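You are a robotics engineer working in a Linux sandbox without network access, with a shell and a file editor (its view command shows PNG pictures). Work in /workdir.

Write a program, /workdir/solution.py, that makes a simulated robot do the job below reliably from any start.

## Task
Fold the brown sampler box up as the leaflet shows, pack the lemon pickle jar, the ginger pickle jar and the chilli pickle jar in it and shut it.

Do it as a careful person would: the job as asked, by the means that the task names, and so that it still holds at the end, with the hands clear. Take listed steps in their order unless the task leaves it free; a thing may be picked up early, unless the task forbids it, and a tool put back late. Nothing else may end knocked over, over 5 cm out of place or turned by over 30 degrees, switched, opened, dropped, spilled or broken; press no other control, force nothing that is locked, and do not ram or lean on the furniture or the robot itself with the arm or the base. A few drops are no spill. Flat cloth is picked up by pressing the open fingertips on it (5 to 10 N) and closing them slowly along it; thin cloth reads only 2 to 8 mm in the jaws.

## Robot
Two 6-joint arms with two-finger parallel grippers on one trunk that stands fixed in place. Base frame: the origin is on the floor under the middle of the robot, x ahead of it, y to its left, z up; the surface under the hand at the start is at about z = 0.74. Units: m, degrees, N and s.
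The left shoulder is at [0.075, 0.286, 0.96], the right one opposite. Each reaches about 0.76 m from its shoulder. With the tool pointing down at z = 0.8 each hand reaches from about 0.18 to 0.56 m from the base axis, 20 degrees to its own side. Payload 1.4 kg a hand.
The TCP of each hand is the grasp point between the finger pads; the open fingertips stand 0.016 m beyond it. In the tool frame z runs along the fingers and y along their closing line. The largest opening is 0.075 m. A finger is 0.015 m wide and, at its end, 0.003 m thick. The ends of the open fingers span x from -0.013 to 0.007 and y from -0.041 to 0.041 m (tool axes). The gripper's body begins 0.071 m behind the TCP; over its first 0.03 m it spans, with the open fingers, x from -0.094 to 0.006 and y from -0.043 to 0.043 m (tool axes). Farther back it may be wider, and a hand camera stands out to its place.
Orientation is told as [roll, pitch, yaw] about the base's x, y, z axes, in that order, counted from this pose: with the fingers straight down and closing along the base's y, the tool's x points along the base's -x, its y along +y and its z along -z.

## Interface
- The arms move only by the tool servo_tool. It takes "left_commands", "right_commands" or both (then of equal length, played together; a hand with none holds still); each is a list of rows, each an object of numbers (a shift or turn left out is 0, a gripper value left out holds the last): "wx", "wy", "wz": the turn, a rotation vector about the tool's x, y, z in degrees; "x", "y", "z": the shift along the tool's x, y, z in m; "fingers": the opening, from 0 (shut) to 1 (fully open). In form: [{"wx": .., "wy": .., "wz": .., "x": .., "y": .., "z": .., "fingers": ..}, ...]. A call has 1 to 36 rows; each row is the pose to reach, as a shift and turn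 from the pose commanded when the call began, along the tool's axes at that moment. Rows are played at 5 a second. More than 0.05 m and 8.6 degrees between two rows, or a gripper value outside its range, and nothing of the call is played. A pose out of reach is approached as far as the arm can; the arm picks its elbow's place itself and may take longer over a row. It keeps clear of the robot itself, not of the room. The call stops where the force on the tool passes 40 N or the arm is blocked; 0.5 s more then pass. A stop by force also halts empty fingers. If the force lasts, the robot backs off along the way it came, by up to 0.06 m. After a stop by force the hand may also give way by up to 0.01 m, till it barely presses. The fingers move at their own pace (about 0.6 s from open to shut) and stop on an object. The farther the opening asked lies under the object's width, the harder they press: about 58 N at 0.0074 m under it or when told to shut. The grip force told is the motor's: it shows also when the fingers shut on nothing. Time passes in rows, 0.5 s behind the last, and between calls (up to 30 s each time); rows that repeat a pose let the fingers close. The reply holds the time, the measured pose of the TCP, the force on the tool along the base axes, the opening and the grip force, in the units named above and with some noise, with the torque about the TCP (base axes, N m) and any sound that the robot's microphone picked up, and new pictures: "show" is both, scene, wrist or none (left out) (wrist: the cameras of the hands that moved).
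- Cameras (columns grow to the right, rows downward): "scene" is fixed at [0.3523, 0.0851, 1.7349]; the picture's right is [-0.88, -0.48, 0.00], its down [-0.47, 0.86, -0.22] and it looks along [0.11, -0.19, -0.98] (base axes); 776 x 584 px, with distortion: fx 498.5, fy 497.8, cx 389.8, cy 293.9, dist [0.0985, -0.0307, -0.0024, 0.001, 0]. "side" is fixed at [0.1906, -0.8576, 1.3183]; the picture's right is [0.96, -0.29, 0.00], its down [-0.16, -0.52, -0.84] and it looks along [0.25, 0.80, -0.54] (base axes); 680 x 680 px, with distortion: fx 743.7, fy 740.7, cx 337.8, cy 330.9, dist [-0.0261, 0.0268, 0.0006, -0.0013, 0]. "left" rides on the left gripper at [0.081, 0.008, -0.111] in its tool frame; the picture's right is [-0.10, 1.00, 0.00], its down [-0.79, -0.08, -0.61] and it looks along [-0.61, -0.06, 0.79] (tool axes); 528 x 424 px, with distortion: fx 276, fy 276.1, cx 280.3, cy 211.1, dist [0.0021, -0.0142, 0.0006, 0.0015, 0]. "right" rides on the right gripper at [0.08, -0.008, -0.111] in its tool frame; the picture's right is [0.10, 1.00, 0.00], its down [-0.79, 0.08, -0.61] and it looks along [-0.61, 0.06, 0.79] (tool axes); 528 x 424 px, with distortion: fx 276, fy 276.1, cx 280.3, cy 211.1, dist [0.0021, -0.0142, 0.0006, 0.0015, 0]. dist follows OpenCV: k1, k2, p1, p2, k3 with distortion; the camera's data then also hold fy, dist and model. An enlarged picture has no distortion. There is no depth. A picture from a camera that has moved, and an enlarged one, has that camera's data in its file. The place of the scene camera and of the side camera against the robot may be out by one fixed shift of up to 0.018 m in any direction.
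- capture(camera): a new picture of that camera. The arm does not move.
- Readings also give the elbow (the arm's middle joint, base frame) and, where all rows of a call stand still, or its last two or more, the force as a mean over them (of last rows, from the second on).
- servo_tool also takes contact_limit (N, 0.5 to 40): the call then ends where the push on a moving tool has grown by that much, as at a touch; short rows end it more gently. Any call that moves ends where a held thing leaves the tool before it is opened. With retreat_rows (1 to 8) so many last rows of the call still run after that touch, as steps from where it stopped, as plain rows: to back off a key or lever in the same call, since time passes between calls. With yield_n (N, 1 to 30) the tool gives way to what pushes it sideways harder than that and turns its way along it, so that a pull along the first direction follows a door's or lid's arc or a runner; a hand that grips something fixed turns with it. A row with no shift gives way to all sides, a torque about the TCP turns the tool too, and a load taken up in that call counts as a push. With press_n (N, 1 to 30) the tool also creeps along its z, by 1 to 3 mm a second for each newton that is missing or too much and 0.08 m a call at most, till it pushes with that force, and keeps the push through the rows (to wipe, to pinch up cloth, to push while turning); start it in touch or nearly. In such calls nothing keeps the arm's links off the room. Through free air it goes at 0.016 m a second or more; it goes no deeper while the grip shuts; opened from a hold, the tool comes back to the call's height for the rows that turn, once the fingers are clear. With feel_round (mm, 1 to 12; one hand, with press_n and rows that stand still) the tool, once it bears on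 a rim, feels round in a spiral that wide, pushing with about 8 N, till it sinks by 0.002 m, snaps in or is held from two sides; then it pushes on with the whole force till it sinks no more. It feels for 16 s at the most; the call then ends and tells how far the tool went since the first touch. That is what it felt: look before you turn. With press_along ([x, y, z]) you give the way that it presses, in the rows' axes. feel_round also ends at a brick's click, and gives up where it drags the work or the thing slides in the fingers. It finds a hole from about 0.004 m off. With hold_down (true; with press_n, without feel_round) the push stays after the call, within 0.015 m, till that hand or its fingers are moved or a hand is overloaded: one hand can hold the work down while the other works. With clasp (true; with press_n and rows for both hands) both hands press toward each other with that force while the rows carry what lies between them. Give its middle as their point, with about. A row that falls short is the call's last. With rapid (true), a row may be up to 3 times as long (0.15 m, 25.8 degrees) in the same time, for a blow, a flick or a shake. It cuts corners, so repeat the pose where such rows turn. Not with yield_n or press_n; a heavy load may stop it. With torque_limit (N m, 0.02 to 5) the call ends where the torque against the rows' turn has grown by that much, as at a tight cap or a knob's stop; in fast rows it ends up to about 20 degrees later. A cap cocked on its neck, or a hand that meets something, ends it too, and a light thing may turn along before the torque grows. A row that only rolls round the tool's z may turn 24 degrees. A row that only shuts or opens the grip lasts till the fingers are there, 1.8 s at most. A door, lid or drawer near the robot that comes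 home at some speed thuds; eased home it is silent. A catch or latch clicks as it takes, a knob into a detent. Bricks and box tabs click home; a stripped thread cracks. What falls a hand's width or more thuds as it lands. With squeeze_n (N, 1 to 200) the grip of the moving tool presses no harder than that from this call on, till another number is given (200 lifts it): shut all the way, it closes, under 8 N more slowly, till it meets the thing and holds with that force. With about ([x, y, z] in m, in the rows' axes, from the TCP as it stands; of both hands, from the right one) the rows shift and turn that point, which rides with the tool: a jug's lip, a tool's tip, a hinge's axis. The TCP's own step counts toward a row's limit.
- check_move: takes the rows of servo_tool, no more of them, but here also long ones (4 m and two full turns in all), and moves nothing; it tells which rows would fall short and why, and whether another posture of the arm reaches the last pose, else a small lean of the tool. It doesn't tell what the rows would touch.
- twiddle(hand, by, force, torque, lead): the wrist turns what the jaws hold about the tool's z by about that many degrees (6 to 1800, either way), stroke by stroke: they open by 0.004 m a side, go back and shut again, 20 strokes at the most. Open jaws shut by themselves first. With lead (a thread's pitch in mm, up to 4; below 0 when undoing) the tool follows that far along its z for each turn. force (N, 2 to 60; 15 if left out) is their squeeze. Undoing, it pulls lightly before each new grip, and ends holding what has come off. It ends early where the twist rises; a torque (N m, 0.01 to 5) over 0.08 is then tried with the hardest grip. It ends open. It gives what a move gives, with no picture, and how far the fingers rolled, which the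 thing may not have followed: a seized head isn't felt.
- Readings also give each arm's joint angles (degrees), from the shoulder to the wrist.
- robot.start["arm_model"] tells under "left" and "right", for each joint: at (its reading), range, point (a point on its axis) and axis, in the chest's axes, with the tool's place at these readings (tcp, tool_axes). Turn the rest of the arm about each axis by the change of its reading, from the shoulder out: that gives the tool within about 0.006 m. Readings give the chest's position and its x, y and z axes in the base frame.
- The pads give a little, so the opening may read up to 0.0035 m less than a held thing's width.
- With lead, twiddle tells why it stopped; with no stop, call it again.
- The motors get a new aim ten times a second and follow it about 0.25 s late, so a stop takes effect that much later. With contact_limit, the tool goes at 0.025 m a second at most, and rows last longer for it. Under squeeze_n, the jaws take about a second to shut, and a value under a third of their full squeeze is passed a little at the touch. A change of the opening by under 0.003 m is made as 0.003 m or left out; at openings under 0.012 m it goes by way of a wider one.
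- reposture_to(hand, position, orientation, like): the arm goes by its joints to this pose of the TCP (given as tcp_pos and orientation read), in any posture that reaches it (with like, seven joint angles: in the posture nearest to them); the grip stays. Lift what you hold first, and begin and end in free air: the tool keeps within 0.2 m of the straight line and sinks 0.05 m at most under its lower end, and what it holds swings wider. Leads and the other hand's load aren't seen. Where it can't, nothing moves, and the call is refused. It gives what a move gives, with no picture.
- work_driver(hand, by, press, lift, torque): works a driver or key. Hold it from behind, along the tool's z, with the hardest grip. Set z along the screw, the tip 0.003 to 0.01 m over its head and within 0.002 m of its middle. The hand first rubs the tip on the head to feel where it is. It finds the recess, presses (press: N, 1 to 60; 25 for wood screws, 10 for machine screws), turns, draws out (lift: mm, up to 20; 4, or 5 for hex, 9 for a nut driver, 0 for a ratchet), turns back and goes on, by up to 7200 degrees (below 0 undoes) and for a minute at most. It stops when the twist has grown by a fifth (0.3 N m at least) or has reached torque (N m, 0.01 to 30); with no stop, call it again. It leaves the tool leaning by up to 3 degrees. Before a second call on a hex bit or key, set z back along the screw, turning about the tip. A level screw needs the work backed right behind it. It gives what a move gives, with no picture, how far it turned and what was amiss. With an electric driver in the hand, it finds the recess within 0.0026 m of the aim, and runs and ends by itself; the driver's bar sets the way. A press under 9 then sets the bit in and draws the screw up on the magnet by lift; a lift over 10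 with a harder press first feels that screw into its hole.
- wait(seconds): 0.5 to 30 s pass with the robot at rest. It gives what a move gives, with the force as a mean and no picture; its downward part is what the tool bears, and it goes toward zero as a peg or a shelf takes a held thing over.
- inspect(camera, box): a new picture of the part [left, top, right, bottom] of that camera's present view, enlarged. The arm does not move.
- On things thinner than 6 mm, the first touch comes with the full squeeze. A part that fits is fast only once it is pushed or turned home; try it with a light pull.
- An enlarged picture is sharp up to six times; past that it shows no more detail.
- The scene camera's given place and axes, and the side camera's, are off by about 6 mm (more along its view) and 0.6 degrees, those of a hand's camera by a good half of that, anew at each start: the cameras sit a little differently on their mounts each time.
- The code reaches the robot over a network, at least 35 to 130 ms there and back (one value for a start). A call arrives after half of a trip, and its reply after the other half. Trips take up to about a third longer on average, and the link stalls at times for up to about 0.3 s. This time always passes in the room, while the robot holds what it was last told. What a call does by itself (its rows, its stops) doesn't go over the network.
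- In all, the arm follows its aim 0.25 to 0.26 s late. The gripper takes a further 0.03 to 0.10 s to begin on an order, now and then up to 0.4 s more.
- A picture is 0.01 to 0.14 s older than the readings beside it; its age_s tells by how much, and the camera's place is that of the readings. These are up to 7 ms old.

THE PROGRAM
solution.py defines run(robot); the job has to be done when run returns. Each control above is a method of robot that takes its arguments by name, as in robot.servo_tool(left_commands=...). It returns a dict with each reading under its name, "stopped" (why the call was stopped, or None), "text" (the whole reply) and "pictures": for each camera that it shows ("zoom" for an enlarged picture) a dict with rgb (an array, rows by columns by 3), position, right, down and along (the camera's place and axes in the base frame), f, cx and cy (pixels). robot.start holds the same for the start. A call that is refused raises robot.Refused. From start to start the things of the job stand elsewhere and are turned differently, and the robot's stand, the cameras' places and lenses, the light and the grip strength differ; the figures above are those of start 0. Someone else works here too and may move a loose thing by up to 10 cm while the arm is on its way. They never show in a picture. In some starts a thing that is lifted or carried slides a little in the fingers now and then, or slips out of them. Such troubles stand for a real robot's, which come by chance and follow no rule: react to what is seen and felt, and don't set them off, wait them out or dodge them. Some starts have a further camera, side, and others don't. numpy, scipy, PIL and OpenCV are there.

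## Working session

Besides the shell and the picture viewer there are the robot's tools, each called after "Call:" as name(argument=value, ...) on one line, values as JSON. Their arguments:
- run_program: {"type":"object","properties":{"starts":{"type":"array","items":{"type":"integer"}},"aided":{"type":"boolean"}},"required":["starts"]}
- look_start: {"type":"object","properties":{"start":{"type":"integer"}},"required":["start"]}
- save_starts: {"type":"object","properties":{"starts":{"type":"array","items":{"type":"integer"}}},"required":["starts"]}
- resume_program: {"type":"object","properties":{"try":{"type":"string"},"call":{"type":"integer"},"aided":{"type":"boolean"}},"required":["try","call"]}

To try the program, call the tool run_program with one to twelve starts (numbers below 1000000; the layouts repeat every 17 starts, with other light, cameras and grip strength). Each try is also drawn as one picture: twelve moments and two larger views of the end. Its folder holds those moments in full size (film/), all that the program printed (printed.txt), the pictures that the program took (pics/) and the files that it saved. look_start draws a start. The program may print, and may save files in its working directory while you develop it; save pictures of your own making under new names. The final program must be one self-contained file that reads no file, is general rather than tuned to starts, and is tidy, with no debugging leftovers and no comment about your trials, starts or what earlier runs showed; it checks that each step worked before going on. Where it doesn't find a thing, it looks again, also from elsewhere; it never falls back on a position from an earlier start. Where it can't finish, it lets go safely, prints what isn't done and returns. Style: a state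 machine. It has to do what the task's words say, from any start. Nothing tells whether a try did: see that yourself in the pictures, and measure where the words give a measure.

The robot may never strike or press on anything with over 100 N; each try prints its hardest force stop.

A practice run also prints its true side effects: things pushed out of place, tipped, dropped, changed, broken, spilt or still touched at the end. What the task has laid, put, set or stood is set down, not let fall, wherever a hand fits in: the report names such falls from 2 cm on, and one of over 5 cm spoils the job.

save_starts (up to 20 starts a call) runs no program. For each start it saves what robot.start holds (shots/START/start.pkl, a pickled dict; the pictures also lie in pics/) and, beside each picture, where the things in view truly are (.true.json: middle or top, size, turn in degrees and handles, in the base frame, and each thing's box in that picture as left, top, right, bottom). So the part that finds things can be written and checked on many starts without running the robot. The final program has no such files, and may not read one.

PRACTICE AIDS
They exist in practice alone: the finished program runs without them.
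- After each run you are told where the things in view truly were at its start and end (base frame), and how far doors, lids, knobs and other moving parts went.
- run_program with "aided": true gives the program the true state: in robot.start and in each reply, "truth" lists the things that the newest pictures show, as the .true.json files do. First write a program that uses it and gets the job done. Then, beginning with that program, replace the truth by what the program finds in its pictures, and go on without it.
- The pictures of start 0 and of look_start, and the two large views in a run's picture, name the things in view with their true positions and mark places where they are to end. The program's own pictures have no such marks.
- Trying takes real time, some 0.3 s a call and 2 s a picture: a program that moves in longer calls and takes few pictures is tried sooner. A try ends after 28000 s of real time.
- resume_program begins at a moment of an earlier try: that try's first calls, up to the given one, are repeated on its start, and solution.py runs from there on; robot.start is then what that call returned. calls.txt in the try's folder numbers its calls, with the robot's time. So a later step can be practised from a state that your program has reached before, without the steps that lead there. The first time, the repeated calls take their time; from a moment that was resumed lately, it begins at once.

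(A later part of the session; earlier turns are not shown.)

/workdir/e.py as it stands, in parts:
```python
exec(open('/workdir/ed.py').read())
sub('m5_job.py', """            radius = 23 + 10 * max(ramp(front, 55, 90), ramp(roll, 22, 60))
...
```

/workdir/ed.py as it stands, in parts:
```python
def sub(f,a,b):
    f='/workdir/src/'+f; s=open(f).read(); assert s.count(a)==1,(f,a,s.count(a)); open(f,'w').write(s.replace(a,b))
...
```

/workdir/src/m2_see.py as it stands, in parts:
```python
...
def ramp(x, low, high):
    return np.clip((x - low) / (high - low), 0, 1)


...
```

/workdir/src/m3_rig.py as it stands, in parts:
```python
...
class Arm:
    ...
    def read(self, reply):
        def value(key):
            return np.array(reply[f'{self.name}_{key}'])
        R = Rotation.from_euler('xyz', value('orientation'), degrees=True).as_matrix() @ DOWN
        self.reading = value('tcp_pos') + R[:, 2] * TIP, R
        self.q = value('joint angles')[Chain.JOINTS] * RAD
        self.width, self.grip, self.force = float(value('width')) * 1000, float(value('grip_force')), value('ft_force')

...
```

```bash
cd /workdir && cat src/dev.py; cat mk.sh br.py rs.py off2.py; sed -n 170,257p src/m2_see.py
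```

```text
# ================================================================ development harness
import builtins, pickle, glob, os, time as _time, traceback, inspect as _ins
np.set_printoptions(precision=0, suppress=True, linewidth=200)
_log, _trace = open('log.txt', 'w'), open('trace.txt', 'w')
def print(*a): builtins.print(*a, file=_log, flush=True)
TRUE = {'front wall': 'front', 'wall top': 'top', 'inner wall': 'inner', 'back wall': 'back', 'lid': 'lid', 'lid flap': 'flap'}
for _a, _b in (('left', 'far'), ('right', 'near')):
    TRUE.update({_a + ' side': _b + ' wall', _a + ' front ear': _b + ' front ear', _a + ' back ear': _b + ' back ear', _a + ' lid wing': _b + ' wing'})
def short(n): return ''.join(w[0] for w in n.split()[:-1]).upper() + n.split()[-1][:3 if ' ' not in n else 2]
class Proxy:
    def __init__(s, robot): s.robot, s.start, s.n, s.last, s.truth, s.Refused = robot, robot.start, 0, robot.start, {}, robot.Refused
    def __getattr__(s, name):
        def call(**k):
            r = getattr(s.robot, name)(**k); s.n += 1
            if 'time' in r: s.last = r
            if name in ('capture', 'inspect') and 'truth' in r: s.truth = {t['name']: t for t in r['truth']}
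            odd = [l for l in r['text'].split('\n') if not l.startswith(('left_', 'right_', 'chest', 'time', 'head pan', 'left joints', 'right joints', 'stops so far'))]
            if name != 'servo_tool': odd = [l for l in odd if 'heard' in l or 'stopped' in l]
            if odd: print('   !', where(), ' | '.join(odd).replace('out of reach, approached as far as the arm can', 'OOR').replace('; the commanded pose is now the measured one', '').replace(' (the readings are from after the stop)', '')[:200])
            return r
        return call
def where():
    f = _ins.currentframe(); out = []
    while f:
        if hasattr(Job, f.f_code.co_name) and f.f_code.co_name not in ('go', 'look', 'locate', 'work', 'see_jars', 'explain', 'measure', 'look_at_lid'): out.append('%s:%d' % (f.f_code.co_name, f.f_lineno))
        f = f.f_back
    return out[0].split(':')[0] + '<' + out[1] if len(out) > 1 and hasattr(Hands, out[0].split(':')[0]) else out[0] if out else ''
class D: troubles = 0; job = None; k = 0; state = ''; quiet = False
def overlay(view, fit, text):
    tr, p = D.job.tracker, view.picture; im = p.rgb[:, :, ::-1].copy(); eye = tr.eye(view)
    panel, flat = tr.outline.visible(tr.x[6:20], tr.box.local(eye.origin))[:2]; Rs, ts = unfold(tr.x[6:20])
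    X = eye.local(tr.box.point(np.einsum('nij,nj->ni', Rs[panel], flat) + ts[panel])) / 1000
    for uv in np.clip(p.pixels(X[X[:, 2] > .03]), -99, 9999): cv2.circle(im, (int(uv[0] * 4), int(uv[1] * 4)), 4, (0, 255, 0) if fit else (0, 0, 255), -1, cv2.LINE_AA, 2)
    im = cv2.resize(im, (528, int(im.shape[0] * 528 / im.shape[1])), interpolation=cv2.INTER_AREA)[:424]
    cv2.putText(im, text, (3, 36), 0, .6, (0, 255, 255), 1, cv2.LINE_AA); cv2.imwrite('a%03d.png' % D.k, im); D.k += 1
def compare():
    tr, T = D.job.tracker, D.job.rig.robot.truth; out = ''
    for n, m in TRUE.items():
        t = T.get('brown sampler box ' + n)
        if t and (abs(t['now'] - D.seen.get(m, (0, 0))[0]) > 2 or abs(tr.angle(m) - t['now'] - D.seen.get(m, (0, 0))[1]) > 2.5):
            out += ' %s=%.0f%+.0f' % (short(m), t['now'], tr.angle(m) - t['now']); D.seen[m] = t['now'], tr.angle(m) - t['now']
    b = T.get('brown sampler box')
    if b:
        e = np.r_[(tr.x[:2] - b['centre'][:2]) * 1000, tr.heading - b['yaw'] + 90]; at = np.r_[np.array(b['centre'][:2]) * 1000, b['yaw'] - 90, b['tilt']]
        if np.abs(at - D.seen.get('at', 0)).max() > 2.5: out += ' box(%.0f %.0f %.0f t%.0f)' % tuple(at); D.seen['at'] = at
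        if np.abs(e - D.seen.get('e', 0)).max() > 2: out += ' err(%.0f %.0f %.1f)' % tuple(e); D.seen['e'] = e
    return out
D.seen = {}; Tracker.SOURCE['side'] = slice(20, 26)
_observe, _move = Tracker.observe, Rig.move
def observe(tr, view):
    fit = _observe(tr, view); text = where()
    if text.startswith('search') or D.quiet: return fit
    s = 'NONE' if fit is None else 's%.2f z%.0f' % (np.average(fit['support'], weights=fit['weight']), fit['surprise']); c = compare()
    if c or fit is None or fit['surprise'] > 20 or D.state in WATCH: print('  a%d %s %s %s%s' % (D.k, view.camera[0].upper(), text, s, c))
    overlay(view, fit, text); return fit
def move(rig, ways, *a, **k):
    try: _move(rig, ways, *a, **k)
    finally:
        B = rig.tracker.box
        for h in ways:
            arm = rig.arms[h]
            builtins.print('%d %s %s tip%s F%s |%.0f| w%.1f g%.0f' % (rig.robot.n, where(), h[0], B.local(arm.pose.tip), arm.force @ B.axes, np.linalg.norm(arm.force), arm.width, arm.grip), file=_trace, flush=True)
        if D.state in WATCH and not where().startswith('travel'):
            B = rig.tracker.box
            for h in ways:
                arm = rig.arms[h]; extra = ''
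                if WATCH[D.state]:
                    cam = WATCH[D.state] if WATCH[D.state] != 'hand' else h; extra = 'a%d' % D.k
                    x, P, post = rig.tracker.x.copy(), rig.tracker.P.copy(), dict(rig.tracker.posture)
                    overlay(rig.view(cam, None if cam == 'side' else B.point((-40, 0, 30)), .2), None, where()); extra += compare()
                    rig.tracker.x, rig.tracker.P, rig.tracker.posture = x, P, post
                print('    %s %s tip%s F%s w%.1f g%.0f %s' % (where(), h[0], B.local(arm.pose.tip), arm.force @ B.axes, arm.width, arm.grip, extra))
_locate, _explain = Hands.locate, Hands.explain
def explain(job, views, slide, *a):
    r = _explain(job, views, slide, *a); D.tried.append('%d:%.1f/%.2f' % (slide, *r[:2])); return r
def locate(job, *cameras, guesses=({},), **k):
    tr = job.tracker; views = {c: job.view(c) for c in cameras}; crease = list(guesses[0])
    job.view, D.quiet, D.tried, ok = (lambda c: views.get(c) or Hands.view(job, c)), True, [], None
    try: _locate(job, *cameras, guesses=guesses, **k); ok = True
    finally:
        D.quiet = False; job.__dict__.pop('view', 0); c = compare(); text = where()
        if c or len(D.tried) > 1 or crease or D.state in WATCH:
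            print('  a%d %s %s %s%s%s' % (D.k, ''.join(c[0].upper() for c in cameras), text, ' '.join(D.tried), ''.join(' [%s %.0f]' % (short(n), tr.angle(n)) for n in crease), c))
        for v in views.values(): overlay(v, ok, text)
D.tried = []
Tracker.observe, Rig.move, Hands.locate, Hands.explain = observe, move, locate, explain
def run(robot):
    proxy = Proxy(robot)
    if robot.start['time'] > .5:
        num = os.getcwd().split('start')[-1]; best = None
        for f in sorted(glob.glob('/workdir/runs/*_start%s/snap*.pkl' % num)):
            n, state, last, blob = pickle.load(open(f, 'rb'))
            d = abs(last['time'] - robot.start['time']) * .002 + sum(np.linalg.norm(np.array(last[h + '_tcp_pos']) - robot.start[h + '_tcp_pos']) for h in HANDS)
            if state != 'exp' and (best is None or d <= best[0]): best = d, f, n, state, blob
        print('resumed', round(best[0], 4), best[1]); proxy.n, state = best[2:4]
        job = Job.__new__(Job); job.rig = Rig.__new__(Rig); job.tracker = Tracker(); blob = pickle.loads(best[4])
        job.tipped = None; job.failures = collections.Counter(); job.__dict__.update(blob['job']); job.tracker.__dict__.update(blob['tracker']); job.rig.__dict__.update(blob['rig'])
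        job.rig.robot, job.rig.tracker = proxy, job.tracker; job.arms = job.rig.arms = {}
        for h, d in blob['arms'].items():
            arm = job.arms[h] = Arm.__new__(Arm); arm.__dict__.update(d); arm.tracker = job.tracker
            arm.chain = Chain.__new__(Chain); arm.chain.__dict__.update(d['chain'])
        state = FROM or {'shut': 'lower_lid'}.get(state, state)
    else: job, state = Job(proxy), 'survey'
    D.job = job
    def wrapped(name):
        method = getattr(job, name)
        def state():
            D.state = name
            blob = dict(job={k: v for k, v in job.__dict__.items() if k not in ('rig', 'tracker', 'arms') and not callable(v)},
                        tracker={k: v for k, v in job.tracker.__dict__.items() if k != 'outline'},
                        rig={k: v for k, v in job.rig.__dict__.items() if k not in ('robot', 'tracker', 'arms')},
                        arms={h: {k: (v.__dict__ if k == 'chain' else v) for k, v in a.__dict__.items() if k != 'tracker'} for h, a in job.arms.items()})
            pickle.dump((proxy.n, name, {k: v for k, v in proxy.last.items() if k != 'pictures'}, pickle.dumps(blob)), open('snap%03d.pkl' % proxy.n, 'wb'))
            print('== %s call %d t%.0f cpu%.0f' % (name, proxy.n, proxy.last['time'], _time.process_time()))
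            if name == STOP: raise SystemExit
            try: return method()
            except Trouble as t:
                tb = [f for f in traceback.extract_tb(t.__traceback__) if hasattr(Job, f.name)]
                print('TROUBLE', t, [(f.name, f.lineno) for f in tb])
                post = dict(job.tracker.posture), job.tracker.state
                for cam in ('scene', 'left', 'right'): overlay(job.rig.view(cam, job.tracker.box.point((0, 0, 30)), .3), None, 'TROUBLE')
                job.tracker.posture, job.tracker.state = post; print('  a%d-%d %s' % (D.k - 3, D.k - 1, compare())); D.troubles += 1
                if D.troubles > RECOVER * 3: raise SystemExit
                raise
        state.__name__ = name
        return state
    for name in STATES: setattr(job, name, wrapped(name))
    try: job.work(getattr(job, state))
    except SystemExit: pass
    except Exception: print(traceback.format_exc()[-900:])
    print('END call %d t%.0f cpu%.0f' % (proxy.n, proxy.last['time'], _time.process_time()))
STATES = 'survey clear_table pull_blank side_walls claw_wall pinch_wall bend_wall back_ears front_ears roll_front lock_front back_wall crease_lid wings flap pack lower_lid tuck_flap press_lid inspect recover'.split()
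WATCH, STOP, FROM, RECOVER = {}, None, None, True
#!/bin/bash
# mk.sh [dev settings] ; "final" builds without the harness
cd /workdir; python3 - "$1" <<'P'
import sys,glob
parts=[open(f).read().strip('\n') for f in sorted(glob.glob('src/m[0-9]*.py'))]
s='\n\n\n'.join(parts[:-1])+'\n\n'+parts[-1]+'\n'
if sys.argv[1]!='final': s+=open('src/dev.py').read()+sys.argv[1]+'\n'
open('solution.py','w').write(s); compile(s,'solution.py','exec')
P
import sys,glob,re,time
n=sys.argv[1] if len(sys.argv)>1 else sorted(glob.glob('/workdir/runs/*'))[-1].split('/')[-1][:3]; ctx=int(sys.argv[2]) if len(sys.argv)>2 else 2
AB=dict(survey='su',clear_table='ct',side_walls='',pull_blank='PULL',claw_wall='c',pinch_wall='p',bend_wall='b',back_ears='be',front_ears='fe',roll_front='ro',lock_front='lo',back_wall='bw',crease_lid='cl',wings='wi',flap='fl',pack='pa',lower_lid='ll',tuck_flap='tf',press_lid='pl',inspect='in',recover='REC')
for d in sorted(glob.glob('/workdir/runs/%s_*'%n)):
    try: L=open(d+'/log.txt').read().split('\n')
    except OSError: print(d,'no log'); continue
    st=int(d.split('start')[1]); S=[]
    for l in L:
        m=re.match(r'== (\w+) call (\d+)',l)
        if m and AB.get(m[1],m[1]): S.append(AB.get(m[1],m[1])+(m[2] if m[1] not in('claw_wall','pinch_wall') else ''))
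    print('##',d.split('/')[-1],'L%d'%(st%17),' '.join(S),[l for l in L if l.startswith('END')])
    show=set()
    for i,l in enumerate(L):
        if l.startswith('TROUBLE'): show|=set(range(i-ctx,i+2))
        if l.startswith(('   !','Trace','The box','Not done',' File','  File')) and 'heard: click' not in l or 'Error' in l: show.add(i)
    for i in sorted(show):
        if 0<=i<len(L) and not L[i].startswith('=='): print(L[i][:210])
print(time.strftime('%H:%M'))
import sys,re
d='/workdir/runs/'+sys.argv[1]
calls=[(int(l.split()[0]),float(l.split()[1])) for l in open(d+'/calls.txt') if l[:1].isdigit() or l.strip()[:1].isdigit()]
import pickle,glob
for f in sorted(glob.glob(d+'/snap*.pkl')):
    n,state,last,_=pickle.load(open(f,'rb'))
    c=[k for k,t in calls if abs(t-last['time'])<0.06]
    print(state,'log',n,'t',last['time'],'tool',c)
import pickle,sys,glob,json
exec(''.join(open('/workdir/src/'+f).read()+'\n\n' for f in ('m0_geo.py','m1_box.py','m2_see.py','m3_rig.py','m4_hands.py','m5_job.py')))
np.set_printoptions(precision=0,suppress=True,linewidth=200)
class Fake:
    def __init__(s,i): s.start=pickle.load(open(f'/workdir/shots/{i}/start.pkl','rb'))
job=Job(Fake(0)); tr=job.tracker
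def park(h,aim=None):
    a=job.arms[h]; aim=aim or REST[h]; a.q=a.solve(aim)[0]; a.reading=a.command=(aim.tip,aim.R)
    if aim.opening is not None: a.width=aim.opening
def mk(place,**ang):
    tr.put(*place,1)
    for k,v in ang.items(): tr.expect(k.replace('_',' '),v,1)
def chk(h,aims,show=False):
    a=job.arms[h]; q=None; Q=[]; M=[]; W=[]; w=0
    for aim in aims:
        if aim.tip is None: continue
        q,m,(t,R)=a.solve(aim,q); w=w if aim.opening is None else aim.opening
        q,m=a.chain.inverse(t,R,q); Q.append(q); M.append(min(m,q[2]/RAD-8)); W.append(w)
    P=job.planner(h,max(W)); G={k:round(g.min()*1000) for k,g in P.gaps(np.array(Q)).items()}
    if show:
        for q,m,w in zip(Q,M,W): print('  ',np.degrees(q),round(m),{k:round(g[0]*1000) for k,g in job.planner(h,w).gaps(q[None]).items() if g[0]<.025})
    k=int(np.argmin(M))
    return round(M[k]),G,np.degrees(Q[k])
def brief(r): return 'm%d '%r[0]+(str(r[2]) if r[0]<6 else '')+' '.join('%s%d'%(k[:2],v) for k,v in r[1].items() if v<15 and k not in('card','table'))
for h in HANDS: park(h)
def load(f):
    n,state,last,blob=pickle.load(open(f,'rb')); blob=pickle.loads(blob)
    job.__dict__.update(blob['job']); tr.__dict__.update(blob['tracker'])
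    for h,d in blob['arms'].items():
        a=job.arms[h]; c=a.chain; a.__dict__.update(d); a.chain=c; c.__dict__.update(d['chain'])
_B=np.array([[2,19,-114,11],[-75,16,-88,45],[22,18,-158,22],[92,0,-137,23],[-2,26,-75,32.]]); _B=np.vstack([_B,_B*[1,-1,1,1]])/1000
def body(aim):
    C=aim.tip+_B[:,:3]@aim.R.T; d=np.maximum([-.1,-.43,.807]-C,C-[.15,.43,.852]); return round((np.linalg.norm(np.maximum(d,0),axis=1)+np.minimum(d.max(1),0)-_B[:,3]).min()*1000)
def finger_outline():
    """Points on the outline of the open fingers as their own camera sees it, with the ways along and across."""
    corners = np.array([(5, 58, -51), (5, 51.6, -36), (5, 45.8, -21), (7, 40.5, 0),
                        (7, 39.2, 0), (-14.4, 39.2, -3), (-24.3, 39.2, -16), (-38.1, 39.2, -38)])
    ways = [(0, 1, 0)] * 3 + [(0, 0, 1)] + [(0, -1, 0)] * 3
    rows = np.array([(a + (b - a) * (k + 0.5) / n, unit(b - a), way)
                     for a, b, n, way in zip(corners, corners[1:], (5, 5, 7, 1, 0, 6, 6), ways) for k in range(n)])
    return np.vstack([rows, rows * [1, -1, 1]]).transpose(1, 0, 2)


def finger_edges(picture, uv, normal, tags, reach):
    light = picture.cuts(uv, normal, reach)[1]
    return thinned(np.maximum(-drop(light) - 0.05, 0) / 0.25 * ramp(at(light, -3), 4.5, 4.1)), np.ones(len(uv), bool)


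def fit_mount(picture, position, axes):
    """The camera's true place and axes on its hand, from where its picture shows the open fingers."""
    X, along, across = finger_outline()

    def outline(_):
        return (lambda x: (X / 1000 - position - x[:3]) @ turn(x[3:]) @ axes,
                along @ axes, across @ axes, np.full(len(X), 0.5), np.arange(len(X)))

    fit = fit_outline(picture, np.zeros(6), np.diag([0.003] * 3 + [0.3 * RAD] * 3) ** 2, outline, finger_edges)
    return position + fit['x'][:3], turn(fit['x'][3:]) @ axes, fit['support'].mean()


def box_outline(edges, place):
    """The outline function of the box, where place(x) gives its crease angles and its pose in the camera."""
    def outline(x):
        angles, R, t = place(x)
        panel, flat, along, across, backed = edges.visible(angles, -R.T @ t * 1000)

        def points(x):
            angles, R, t = place(x)
            Rs, ts = unfold(angles)
            return (np.einsum('nij,nj->ni', Rs[panel], flat) + ts[panel]) @ R.T / 1000 + t

        return points, along @ R.T, across @ R.T, np.where(backed, 0.08, 0.2), np.stack([panel, backed], 1)
    return outline


def spot_lid(picture, eye, jar):
    """The middle of a jar's lid and how well its patch of colour fits, or None. eye is the camera's frame."""
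    mask = cv2.morphologyEx((picture.lid_colour(jar) > 0.5).astype(np.uint8), cv2.MORPH_CLOSE, np.ones((3, 3)))
    rim = np.array([(22 * cs(a)[0], 22 * cs(a)[1], z) for a in range(0, 360, 15) for z in (-3.5, 3.5)]) / 1000
    best = None
    for contour in cv2.findContours(mask, cv2.RETR_EXTERNAL, cv2.CHAIN_APPROX_NONE)[0]:
        hull = cv2.convexHull(contour).astype(np.float32)
        m = cv2.moments(hull)
        if m['m00'] < 40:
            continue
        ray = eye.axes @ np.r_[(np.array([m['m10'], m['m01']]) / m['m00'] - picture.centre) / picture.f, 1]
        place = eye.origin + ray * (LID_HEIGHT - eye.origin[2]) / min(ray[2], -0.05)
        if place[0] - place[1] < 0.15 or np.linalg.norm(place[:2] - (0.5, 0)) > 0.45:
            continue
        model = cv2.convexHull(picture.pixels(eye.local(place + rim) / 1000).astype(np.float32))
        common = cv2.intersectConvexConvex(hull, model)[0]
        fit = common / (m['m00'] + cv2.contourArea(model) - common) * (cv2.contourArea(contour) / m['m00']) ** 0.5
        if fit > (best[1] if best else 0.5):
            best = place, fit
    return best


def spot_box(picture, eye, surface, centre, headings):
    """The likeliest places and headings of a box with these surface points, by its brown shape in a picture."""
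    cell = 0.005
    ticks = np.arange(-120, 121) * cell
    grid = np.stack(np.meshgrid(centre[0] + ticks, centre[1] + ticks, TABLE), -1)[:, :, 0]
    uv = picture.pixels(eye.local(grid) / 1000)
    seen = 1 - picture.sample(picture.hidden, uv, 1)
    warmth, redness, light = (picture.sample(layer, uv) for layer in (picture.warmth, picture.redness, picture.light))
    near = (seen > 0.5) & (np.linalg.norm(grid[..., :2] - centre[:2], axis=2) < 0.3)
    table, bright = np.percentile(warmth[near], 15), np.percentile(light[near], 60)
    card = ramp(warmth - table, 0.17, 0.27) * ramp(redness, 0.5, 0.4) * ramp(light - bright, -1.0, -0.7)
    found = []
    for heading in headings:
        X = lying(*centre[:2], heading).point(surface)
        X = eye.origin + (X - eye.origin) * (TABLE - eye.origin[2]) / (X[:, 2:] - eye.origin[2])
        ij = np.clip(np.round((X[:, :2] - centre[:2]) / cell).astype(int) + 80, 0, 160)
        shape = np.zeros((161, 161), np.uint8)
        shape[ij[:, 1], ij[:, 0]] = 1
        shape = cv2.morphologyEx(shape, cv2.MORPH_CLOSE, np.ones((3, 3)))
        template = 2.0 * shape - cv2.dilate(shape, np.ones((11, 11)))
        score = cv2.filter2D((2 * card - 1) * seen, -1, template, borderType=cv2.BORDER_CONSTANT) * (near | (seen <= 0.5))
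        best = np.unravel_index(np.argmax(score), score.shape)
        found.append((score[best], *grid[best][:2], heading))
    return [place[1:] for place in sorted(found, reverse=True)[:4]]
```

```bash
cd /workdir && sed -n 1,75p src/m2_see.py; cat t27.py t28.py t32.py x6.py
```

```text
# ---------------------------------------------------------------- seeing

LIDS = {'lemon': (0.22, 1.3, 0.75), 'ginger': (0.59, 0.82, 0.38), 'chilli': (1.05, 0.18, 0.05)}
LID_HEIGHT = TABLE + 0.0365


class Picture:
    """An undistorted picture with its camera data and the colour features that tell card from the rest."""

    def __init__(self, data):
        rgb = data['rgb']
        self.f, self.centre = data['f'], np.array([data['cx'], data['cy']])
        if 'dist' in data:
            K = np.array([[self.f, 0, data['cx']], [0, data.get('fy', self.f), data['cy']], [0, 0, 1]])
            plain = K.copy()
            plain[1, 1] = self.f
            rgb = cv2.undistort(np.maximum(rgb, 1), K, np.array(data['dist'], float), None, plain)
        self.rgb = rgb
        self.position = np.array(data['position'], float)
        u, _, v = np.linalg.svd(np.stack([data['right'], data['down'], data['along']], 1))
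        self.axes = u @ v
        r, g, b = np.log(cv2.GaussianBlur(rgb.astype(np.float32), (0, 0), 0.7) + 6).transpose(2, 0, 1)
        self.warmth, self.redness, self.light = g - b + 0.3 * (r - g), r - g, (r + g) / 2
        self.hidden = cv2.dilate((rgb.max(2) == 0).astype(np.float32), np.ones((5, 5)))

    def pixels(self, X):
        return X[..., :2] / np.maximum(X[..., 2:], 1e-3) * self.f + self.centre

    def hide(self, corners, margin):
        """Leaves out the part of the picture that a convex body covers; its corners are in the camera's axes."""
        a, b = corners[corners[:, 2] > 0.02][:, None], corners[corners[:, 2] <= 0.02][None]
        if len(a):
            cut = a + (b - a) * (a[..., 2:] - 0.02) / (a[..., 2:] - b[..., 2:])
            uv = self.pixels(np.vstack([a[:, 0], cut.reshape(-1, 3)]))
            hull = cv2.convexHull(np.round(np.clip(uv, -9000, 9000)).astype(np.int32))
            cv2.fillConvexPoly(self.hidden, hull, 1)
            cv2.polylines(self.hidden, [hull], True, 1, 2 * margin + 1)

    def hide_balls(self, centres, radii):
        for X, r in zip(centres, radii):
            if X[2] > r:
                size = r * self.f * np.linalg.norm(X) / X[2] ** 2
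                cv2.circle(self.hidden, tuple(np.round(self.pixels(X)).astype(int).tolist()), int(size) + 1, 1, -1)

    def lid_colour(self, jar):
        """How like the colour of this jar's lid each pixel is. Gloss pales a lid, but leaves its hue."""
        redness, yellowness, true_hue = LIDS[jar]
        r, g, b = cv2.GaussianBlur(self.rgb.astype(np.float32), (0, 0), 0.7).transpose(2, 0, 1)
        hue = (g - b) / np.maximum(r - b, 1)
        away = np.hypot(self.redness - redness, self.warmth - 0.3 * self.redness - yellowness)
        like = ramp(away, 0.55, 0.35) * ramp(r - b, 45, 60) * ramp(np.abs(hue - true_hue), 0.19, 0.14)
        like *= ramp(self.light - cv2.dilate(self.light * (like > 0.5), np.ones((31, 31))), -0.65, -0.45)
        share = cv2.blur(like, (51, 51)) + 1e-4
        lid_hue, lid_chroma, lid_light = (cv2.blur(layer * like, (51, 51)) / share for layer in (hue, r - b, self.light))
        gloss = ramp(np.abs(hue - lid_hue), 0.14, 0.09) * ramp((r - b) / (lid_chroma + 1), 0.35, 0.5) * ramp(self.light - lid_light, 0, 0.1)
        return np.maximum(like, gloss * ramp(share, 0.01, 0.03))

    def sample(self, layer, uv, outside=0):
        uv = uv.astype(np.float32)
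        return cv2.remap(layer, uv[..., 0], uv[..., 1], cv2.INTER_LINEAR, None, cv2.BORDER_CONSTANT, outside)

    def cuts(self, uv, normal, reach):
        """Warmth, light and cover along the normals through these points."""
        grid = uv[:, None] + np.arange(-reach - 4, reach + 5)[None, :, None] * normal[:, None]
        along = (normal[:, ::-1] * [1, -1])[:, None]
        warmth, light = (np.mean([self.sample(layer, grid + k * along) for k in (-3, -1.5, 0, 1.5, 3)], 0)
                         for layer in (self.warmth, self.light))
        return warmth, light, np.maximum(self.sample(self.hidden, grid + 2 * along, 1), self.sample(self.hidden, grid - 2 * along, 1))


def at(cut, k):
    return cut[:, 4 + k:cut.shape[1] - 4 + k]


def drop(cut):
exec(open('off2.py').read())
from PIL import Image
import os
lay=pickle.load(open('lay.pkl','rb'))
def pics():
    for d in sorted(glob.glob('runs/*_start*')):
        no=int(d.split('/')[1][:3]); st=int(d.split('start')[1])
        if no<75 or not os.path.exists(d+'/snap000.pkl'): continue
        for f in sorted(glob.glob(d+'/pics/*.png')):
            n=int(os.path.basename(f)[:3]); cam=f[:-4].split('_')[-1]
            if n<=16 and cam in('left','right','scene'): yield f,st,cam
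    for i in range(17):
        for cam in('left','right','scene'): yield f'shots/{i}/pics/000_{cam}.png',i,cam
def loadpic(f):
    j=json.load(open(f[:-4]+'.json')); j['rgb']=np.array(Image.open(f).convert('RGB')); p=Picture(j); return p,Frame(p.position,p.axes)
if __name__=='__main__':
    print(lay[0]['jars']); S=collections.defaultdict(list); miss=[]; false=[]; n=0
    for f,st,cam in pics():
        p,eye=loadpic(f); J=lay[st%17]['jars']
        for jar in LIDS:
            true=np.r_[(J[jar] if isinstance(J,dict) else J[list(LIDS).index(jar)])[:2],LID_HEIGHT]; X=eye.local(true)/1000; uv=p.pixels(X); r=spot_lid(p,eye,jar); n+=1
            if r is not None and np.linalg.norm(r[0][:2]-true[:2])<.02+.12*X[2]:
                uv=p.pixels(eye.local(r[0])/1000).round().astype(int); 
                if (uv>3).all(): S[jar].append(np.r_[p.rgb[uv[1]-2:uv[1]+3,uv[0]-2:uv[0]+3].reshape(-1,3).mean(0),r[1]*100])
            elif r is not None: false.append((f,jar,r[0].round(2).tolist(),round(r[1],2)))
            elif X[2]>0 and 25<uv[0]<p.rgb.shape[1]-25 and 25<uv[1]<(p.rgb.shape[0]-25 if cam=='scene' else 190): miss.append((f,jar,uv))
    for jar,s in S.items():
        s=np.array(s); print(jar,len(s),'r-b',np.percentile(s[:,0]-s[:,2],[0,2,10,50,100]),'fit',np.percentile(s[:,3],[0,2,10,50]))
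    print(n,len(miss),len(false)); [print(x) for x in false]
    T=[]
    for f,jar,uv in miss[:60]:
        p,_=loadpic(f); t=cv2.getRectSubPix(p.rgb[:,:,::-1].copy(),(130,130),tuple(map(float,uv))); cv2.putText(t,f.split('/')[1][:3]+'/'+f.split('/')[1].split('start')[-1]+' '+os.path.basename(f)[1:5]+jar[0],(1,10),0,.35,(0,255,255)); T.append(t)
    T+=[T[0]*0]*(-len(T)%12); cv2.imwrite('v/a.png',np.vstack([np.hstack(T[i:i+12]) for i in range(0,len(T),12)]))
from t27 import *
def find(d,a):
    ref=cv2.imread(f'{d}/a{a:03d}.png'); best=None
    for f in glob.glob(d+'/pics/*_[lr]*.png'):
        p,eye=loadpic(f); e=np.abs(p.rgb[60:,:,::-1].astype(int)-ref[60:]).mean()
        if best is None or e<best[0]: best=e,f
    return best[1]
if __name__=='__main__':
  for d,a,(x,y) in(('runs/106_start106',6,(272,102)),('runs/106_start104',89,(283,110)),('runs/106_start108',9,(275,112))):
    f=find(d,a); p,eye=loadpic(f); print(f,p.rgb[y-3:y+4,x-3:x+4].reshape(-1,3).mean(0),round(p.redness[y,x],2),round((p.warmth-.3*p.redness)[y,x],2),p.lid_colour('chilli')[y,x],spot_lid(p,eye,'chilli'))
exec(open('off2.py').read())
print(np.degrees(job.arms['left'].chain.limits).T)
for run,f in(('106_start104','snap014'),('106_start103','snap014')):
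    load(f'runs/{run}/{f}.pkl'); swept=job.swept(EAR_PLACE,ROLL_PLACE)
    def pick(jar,move): 
        print(jar,tr.jar(jar)*1000,move.hand,move.grip,move.swing,move.place*1000,move.last_swing); h=move.hand
        a0=job.jar_aim(h,tr.jar(jar),move.grip,move.swing); a=job.jar_aim(h,move.place,move.grip,move.last_swing)
        chk(h,[a0,raised(a0,18),raised(a0,52),raised(a0,66),raised(a,66),a,raised(a,25),raised(withdrawn(a,15),70)],True); tr.put_jar(jar,move.place,1)
    job.pick=pick
    for jar in sorted(job.jars_near(swept,.031),key=lambda j:-tr.jar(j)[:2].sum()): job.shift_jar(jar,swept)
def exp(self):
    self.find_jars(LIDS); tr = self.tracker; arm = self.arms['left']; sh = arm.chain.points[0]
    jar = max(LIDS, key=lambda j: min(np.linalg.norm((tr.jar(j) - a.chain.points[0])[:2]) for a in self.arms.values()))
    def show(w):
        self.rig.view('scene'); t = self.rig.robot.truth.get(jar + ' pickle jar')
        if t: print(w, 'true d', round(np.linalg.norm(np.array(t['centre'][:2]) - sh[:2]) * 1000), np.array(t['centre']) * 1000, t['tilt'], 'tip d', round(np.linalg.norm((arm.pose.tip - sh)[:2]) * 1000), round(arm.pose.tip[2] * 1000 - 740), np.degrees(arm.q), arm.force)
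        else: print(w, 'unseen tip d', round(np.linalg.norm((arm.pose.tip - sh)[:2]) * 1000), round(arm.pose.tip[2] * 1000 - 740))
    move = self.plan_move('ginger', [(np.array([x, y, TABLE]), None) for x, y in ((.52, .25), (.5, .25), (.48, .17))])
    if self.pick('ginger', move): self.set_down('ginger', move)
    self.look_at_jar('left', jar); show('start')
    def pose(d, lateral, z, side=-1, pitch=72, n=0):
        heading = az + lateral / 1000 / d0 / RAD
        return Aim(np.r_[sh[:2], TABLE + z / 1000] + rot(UP, heading)[:, 0] * d, frame(facing(heading, pitch)[:, 2], rot(UP, heading)[:, 1] * side), 0, -UP * n)
    def reach(z, side=-1):
        return next(d for d in np.arange(d0 + .016, .7, -.001) if arm.solve(pose(d, 0, z, side))[1] > 2)
    az, d0 = arm.radial(tr.jar(jar)), np.linalg.norm((tr.jar(jar) - sh)[:2]); d = reach(44); print('d0', d0 * 1000, 'reach', d * 1000)
    self.travel('left', pose(d - .01, 0, 70)); self.go('left', [pose(d, 0, z) for z in (65, 55, 50, 46, 43)] + [pose(d, 0, 42, n=n) for n in (2, 3, 3)]); show('pressed')
    for k in (1, 2, 3): self.go('left', [pose(d - .008 * k, 0, 42, n=3)], pace=.1); show('drag')
    self.go('left', [pose(d - .024, 0, 80)]); self.look_at_jar('left', jar); show('after top')
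    for side in (-1, 1, -1):
        az, d0 = arm.radial(tr.jar(jar)), np.linalg.norm((tr.jar(jar) - sh)[:2]); d = reach(24, side); print('d0', d0 * 1000, 'reach', d * 1000)
        self.travel('left', pose(d - .005, -42 * side, 70, side)); self.go('left', [pose(d, -42 * side, 40, side), pose(d, -42 * side, 24, side), pose(d, -28 * side, 24, side)], pace=.3); show('beside')
        back = min(max(d - d0, 0) * 1.2, .018)
        self.go('left', [pose(d - back * k, (-28 + 40 * k) * side, 24, side) for k in (.25, .5, .75, 1)], pace=.2); show('pushed')
        self.go('left', [pose(d - back, 0, 24, side), pose(d - back - .01, 0, 75, side)]); tr.put_jar(jar, np.r_[sh[:2], 0] + rot(UP, az + side * 3)[:, 0] * d0, 15); self.look_at_jar('left', jar); show('after side')
    self.rest_both()
Job.exp = exp; Job.clear_table = lambda self: self.exp; STATES.append('exp'); RECOVER = False
```

```bash
cd /workdir && cat ed.py; cat > /tmp/e1.py <<'E'
exec(open('/workdir/ed.py').read())
sub('m2_see.py',"""LIDS = {'lemon': (0.22, 1.3, 0.75), 'ginger': (0.59, 0.82, 0.38), 'chilli': (1.05, 0.18, 0.05)}""",
"""# The colours of the jars' lids: redness, yellowness, hue and the least chroma, as in shadow.
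LIDS = {'lemon': (0.22, 1.3, 0.75, 45), 'ginger': (0.59, 0.82, 0.38, 38), 'chilli': (1.05, 0.18, 0.05, 22)}""")
sub('m2_see.py',"redness, yellowness, true_hue = LIDS[jar]","redness, yellowness, true_hue, chroma = LIDS[jar]")
sub('m2_see.py',"ramp(r - b, 45, 60)","ramp(r - b, chroma, 1.33 * chroma)")
E
python3 /tmp/e1.py; time python3 t28.py; time python3 t27.py | tail -20
```

```text
def sub(f,a,b):
    f='/workdir/src/'+f; s=open(f).read(); assert s.count(a)==1,(f,a,s.count(a)); open(f,'w').write(s.replace(a,b))
def between(f,a,b,new):
    f='/workdir/src/'+f; s=open(f).read(); assert s.count(a)==1,(f,a,s.count(a)); i=s.index(a); j=len(s) if b is None else s.index(b,i+1); open(f,'w').write(s[:i]+new+s[j:])
runs/106_start106/pics/021_left.png [65. 22. 17.] 0.9 0.23 1.0 (array([ 1., -0.,  1.]), 0.8469704389907465)
runs/106_start104/pics/270_right.png [56. 22. 16.] 0.79 0.25 1.0 (array([ 1., -0.,  1.]), 0.8776521137045876)
runs/106_start108/pics/033_right.png [63. 22. 17.] 0.88 0.19 1.0 (array([ 1., -0.,  1.]), 0.8843863314267479)
chilli 183 r-b [ 56.  62.  73.  90. 119.] fit [52. 61. 68. 88.]
ginger 185 r-b [ 64.  79.  96. 123. 181.] fit [51. 54. 65. 83.]
801 6 17
('runs/076_start5/pics/006_right.png', 'chilli', [0.81, 0.05, 0.78], 0.76)
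('runs/076_start5/pics/009_right.png', 'ginger', [0.69, 0.15, 0.78], 0.61)
('runs/076_start9/pics/015_left.png', 'ginger', [0.68, -0.03, 0.78], 0.82)
('runs/076_start9/pics/015_left.png', 'chilli', [0.64, 0.23, 0.78], 0.83)
('runs/099_start22/pics/006_right.png', 'lemon', [0.51, 0.26, 0.78], 0.74)
('runs/099_start22/pics/006_right.png', 'chilli', [0.81, 0.05, 0.78], 0.63)
('runs/099_start22/pics/009_right.png', 'lemon', [0.5, 0.29, 0.78], 0.62)
('runs/099_start22/pics/009_right.png', 'ginger', [0.68, 0.14, 0.78], 0.64)
('runs/103_start22/pics/006_right.png', 'lemon', [0.52, 0.26, 0.78], 0.74)
('runs/103_start22/pics/006_right.png', 'chilli', [0.82, 0.05, 0.78], 0.64)
('runs/103_start22/pics/009_right.png', 'lemon', [0.5, 0.29, 0.78], 0.64)
('runs/103_start22/pics/009_right.png', 'ginger', [0.68, 0.14, 0.78], 0.63)
('runs/106_start102/pics/009_right.png', 'chilli', [0.67, 0.17, 0.78], 0.56)
('runs/106_start107/pics/006_right.png', 'lemon', [0.51, 0.25, 0.78], 0.78)
('runs/106_start107/pics/006_right.png', 'chilli', [0.79, 0.04, 0.78], 0.69)
('runs/106_start107/pics/009_right.png', 'ginger', [0.67, 0.14, 0.78], 0.67)
('shots/16/pics/000_right.png', 'lemon', [0.52, 0.23, 0.78], 0.75)
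real	0m6.684s
user	0m6.429s
sys	0m0.864s

real	0m29.384s
user	0m28.426s
sys	0m2.332s
```

```bash
cd /workdir && python3 br.py 106 1 | cut -c1-190
```

```text
## 106_start102 L0 su0 ct14 ct25 c c c p b53 c c REC74 ct83 c REC93 ct102 c REC112 ct121 c ['END call 131 t327 cpu29']
   ! claw_wall:1464 stopped in row 2 (right hand): the force on the tool passed its limit at 40 N
TROUBLE stopped in row 2 (right hand): the force on the tool passed its limit at 40 N (the readings are from after the stop); the commanded pose is now the measured one [('claw_wall', 1464),
  a25-27  box(390 -54 55 t0) err(14 3 1.8)
   ! claw_wall:1468 stopped in row 3 (right hand): the force on the tool passed its limit at 40 N
TROUBLE stopped in row 3 (right hand): the force on the tool passed its limit at 40 N (the readings are from after the stop); the commanded pose is now the measured one [('claw_wall', 1468),
  a33-35 
   ! claw_wall:1468 stopped in row 5 (right hand): the force on the tool passed its limit at 40 N
TROUBLE stopped in row 5 (right hand): the force on the tool passed its limit at 40 N (the readings are from after the stop); the commanded pose is now the measured one [('claw_wall', 1468),
  a41-43 
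   ! claw_wall:1468 stopped in row 4 (right hand): the force on the tool passed its limit at 40 N
TROUBLE stopped in row 4 (right hand): the force on the tool passed its limit at 40 N (the readings are from after the stop); the commanded pose is now the measured one [('claw_wall', 1468),
  a49-51  box(391 -62 52 t0) err(8 7 0.5)
## 106_start103 L1 su0 ct14 REC42 ct51 ct62 c c c p b92 c REC106 ct115 c c c p b140 be145 REC154 ct167 be168 fe183 ['END call 202 t388 cpu55']
TROUBLE a pose is out of reach [('clear_table', 1390), ('shift_jar', 1340), ('set_down', 1298), ('go', 1023)]
  a14-16 
   ! claw_wall:1466 stopped in row 12 (right hand): the held thing left the tool
   ! claw_wall:1466 stopped in row 3 (right hand): the held thing left the tool
   ! claw_wall:1468 stopped in row 4 (right hand): the held thing left the tool
   ! claw_wall:1466 stopped in row 1 (right hand): the force on the tool passed its limit at 40 N
TROUBLE stopped in row 1 (right hand): the force on the tool passed its limit at 40 N (the readings are from after the stop); the commanded pose is now the measured one [('claw_wall', 1466),
  a38-40 
   ! claw_wall:1468 stopped in row 4 (right hand): the held thing left the tool
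   ! fold_ear:1531 stopped in row 29 (left hand): the force on the tool passed its limit at 40 N
TROUBLE stopped in row 29 (left hand): the force on the tool passed its limit at 40 N (the readings are from after the stop); the commanded pose is now the measured one [('back_ears', 1508),
  a56-58  NBea=172-172
  a75 LS fold_ear:1533 0:17.3/0.83 [FFea -10] FFea=-10-1
TROUBLE the far front ear does not stay in [('front_ears', 1524), ('fold_ear', 1533)]
  a77-79 
## 106_start104 L2 su0 ct14 REC26 ct35 c c c p b63 c c c p b94 be99 fe114 ro131 lo152 bw158 cl169 wi183 fl216 pa229 REC236 ct245 pa245 REC251 ct260 pa260 ['END call 266 t588 cpu87']
   ! set_down<shift_jar:1340 left hand OOR: row 6 (row 6: the arm can't take that pose from this posture; short by 0.02 m and 0.0 degrees)
TROUBLE a pose is out of reach [('clear_table', 1390), ('shift_jar', 1340), ('set_down', 1302), ('go', 1023)]
  a8-10 
   ! claw_wall:1468 stopped in row 4 (right hand): the held thing left the tool
  a88 S find_jars<pack:1829 s0.86 z2 top=76+1 lid=42-3
TROUBLE the chilli jar is not where it was seen [('pack', 1839), ('pack_jar', 1846), ('pick', 1277), ('look_at_jar', 1271)]
  a90-92 
  a97 R look_out<look_at_jar:1271 NONE
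TROUBLE the chilli jar is not where it was seen [('pack', 1839), ('pack_jar', 1846), ('pick', 1277), ('look_at_jar', 1271)]
  a98-100 
  a105 R look_out<look_at_jar:1271 s0.78 z10 bac=11+3
TROUBLE the chilli jar is not where it was seen [('pack', 1839), ('pack_jar', 1846), ('pick', 1277), ('look_at_jar', 1271)]
  a106-108 
## 106_start105 L3 su0 ct14 PULL15 ct23 c c c p b51 c c c p b82 be87 fe102 ro119 lo140 bw162 cl173 REC181 ct195 cl196 wi211 fl244 pa257 REC279 ct289 pa289 REC307 ct316 pa316 ['END call 334 t
   ! travel<approach:1109 right hand OOR: row 15 (row 15: the arm would meet the robot's body; short by 0.01 m and 9.0 degrees)
TROUBLE a pose is out of reach [('crease_lid', 1716), ('approach', 1109), ('travel', 1037), ('go', 1023)]
  a61-63  bac=19-4 box(410 -34 61 t24)
   ! free_hand:1938 right hand OOR: row 2 (row 2: joint 4 at its end (1 is at the shoulder); short by 0.01 m and 0.0 degrees)
   ! set_down<pack_jar:1847 stopped in row 19 (left hand): the force on the tool passed its limit at 46 N
TROUBLE stopped in row 19 (left hand): the force on the tool passed its limit at 46 N (the readings are from after the stop); the commanded pose is now the measured one [('pack', 1839), ('pa
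  a100-102  top=90-13 inn=89+12 box(355 -72 80 t0) err(44 40 -5.3)
   ! free_hand:1933 stopped in row 1 (left hand): the force on the tool changed by as much as was asked; the commanded pose now lies on the row's line, as far along as the tool got
  a111 L look_out<look_at_jar:1271 s0.67 z18 bac=10+4 fla=65+2 Nwi=90+6
TROUBLE the ginger jar is not where it was seen [('pack', 1839), ('pack_jar', 1846), ('pick', 1277), ('look_at_jar', 1271)]
  a112-114  FBea=89-1
  a123 L look_out<look_at_jar:1271 s0.67 z5 lid=39-1 Nwi=90+5
TROUBLE the ginger jar is not where it was seen [('pack', 1839), ('pack_jar', 1846), ('pick', 1277), ('look_at_jar', 1271)]
  a124-126 
## 106_start106 L4 su0 ct14 REC20 ct29 REC35 ct44 REC50 ct59 ['END call 65 t102 cpu17']
  a6 L look_out<look_at_jar:1271 s0.79 z4 err(0 5 -0.5)
TROUBLE the chilli jar is not where it was seen [('clear_table', 1390), ('shift_jar', 1339), ('pick', 1277), ('look_at_jar', 1271)]
  a7-9 
TROUBLE the chilli jar is not where it was seen [('clear_table', 1390), ('shift_jar', 1339), ('pick', 1277), ('look_at_jar', 1271)]
  a15-17 
TROUBLE the chilli jar is not where it was seen [('clear_table', 1390), ('shift_jar', 1339), ('pick', 1277), ('look_at_jar', 1271)]
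  a23-25 
TROUBLE the chilli jar is not where it was seen [('clear_table', 1390), ('shift_jar', 1339), ('pick', 1277), ('look_at_jar', 1271)]
  a31-33 
## 106_start107 L5 su0 ct14 c c c p b41 c c c p b70 be75 fe99 ro116 lo137 REC160 ct173 ct179 ct190 ro191 lo211 REC234 ct247 ro248 lo267 bw273 cl284 wi301 REC318 ct331 wi332 ['END call 345 t6
   ! claw_wall:1468 stopped in row 7 (right hand): the held thing left the tool
  a48 R approach<lock_front:1645 0:5.4/0.83 Fwa=89-3 FFea=90-3
TROUBLE the tabs did not click into their slots [('lock_front', 1653)]
  a49-51  top=72-9 inn=108+6 box(355 -127 52 t0) err(-11 5 0.2)
   ! press_far_wall<roll_front:1633 stopped in row 1 (left hand): the held thing left the tool
  a67 R approach<lock_front:1645 0:3.4/0.81 fro=90+2 Fwa=89-2
TROUBLE the tabs did not click into their slots [('lock_front', 1653)]
  a68-70  top=74-10 inn=106+8
  a98 SR bend_wing:1774 0:31.1/0.77 lid=40+4 fla=-1-2 Nwi=64+0 box(439 -35 60 t1) err(-17 4 0.0)
TROUBLE a pose is out of reach [('wings', 1754), ('squeeze_wing', 1787), ('go', 1023)]
  a101-103 
  a109 SL carry<wings:1747 0:24.4/0.67 box(439 -40 61 t2)
TROUBLE a pose is out of reach [('wings', 1754), ('squeeze_wing', 1787), ('go', 1023)]
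  a112-114 
## 106_start108 L6 su0 ct14 REC30 ct39 ct50 c c c p b78 c c c p b109 be114 fe129 REC143 ct156 ct167 fe168 REC181 ct194 ct205 fe206 ['END call 214 t439 cpu58']
  a9 R look_out<look_at_jar:1271 NONE
TROUBLE the chilli jar is not where it was seen [('clear_table', 1390), ('shift_jar', 1339), ('pick', 1277), ('look_at_jar', 1271)]
  a10-12 
   ! claw_wall:1468 stopped in row 5 (right hand): the held thing left the tool
  a52 LS fold_ear:1533 0:17.3/0.68 [NFea 19] Fwa=85-6 Nwa=73-3 NFea=80-61 err(11 7 -0.3)
TROUBLE the near front ear does not stay in [('front_ears', 1523), ('fold_ear', 1533)]
  a54-56 
  a67 LS fold_ear:1533 0:18.8/0.73 [NFea 85] Fwa=85-6 Nwa=70-2 NFea=84+1 err(11 6 -0.5)
TROUBLE a pose is out of reach [('front_ears', 1524), ('fold_ear', 1530), ('approach', 1109), ('travel', 1032)]
  a69-71 
  a80 R approach<take_far_wall:1152 0:10.4/0.71 NFea=84-2
TROUBLE a pose is out of reach [('front_ears', 1524), ('fold_ear', 1530), ('approach', 1109), ('travel', 1032)]
  a81-83  Fwa=85-1 box(416 -67 55 t0) err(6 11 0.4)
## 106_start109 L7 su0 ct14 ct34 c c c p b63 c c c p b91 be96 fe111 ro128 lo149 bw157 cl168 wi182 REC196 ct209 wi210 REC220 ct233 wi234 REC244 ct257 wi258 ['END call 268 t580 cpu84']
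   ! claw_wall:1466 stopped in row 12 (right hand): the held thing left the tool
   ! claw_wall:1468 stopped in row 4 (right hand): the held thing left the tool
  a69 R approach<squeeze_wing:1785 0:5.6/0.73 Nwi=66+8
TROUBLE a pose is out of reach [('wings', 1754), ('squeeze_wing', 1787), ('go', 1023)]
  a70-72 
  a78 R approach<squeeze_wing:1785 0:6.0/0.80 Nwi=66+1 err(-3 -3 -0.6)
TROUBLE a pose is out of reach [('wings', 1754), ('squeeze_wing', 1787), ('go', 1023)]
  a79-81 
  a87 R approach<squeeze_wing:1785 0:6.8/0.82 Nwi=66+0 box(419 -29 61 t0)
TROUBLE a pose is out of reach [('wings', 1754), ('squeeze_wing', 1787), ('go', 1023)]
  a88-90 
  a96 R approach<squeeze_wing:1785 0:6.9/0.83 Nwi=66+1 box(422 -24 61 t0) err(-3 -5 -0.4)
TROUBLE a pose is out of reach [('wings', 1754), ('squeeze_wing', 1787), ('go', 1023)]
  a97-99  inn=104-2
17:47
```

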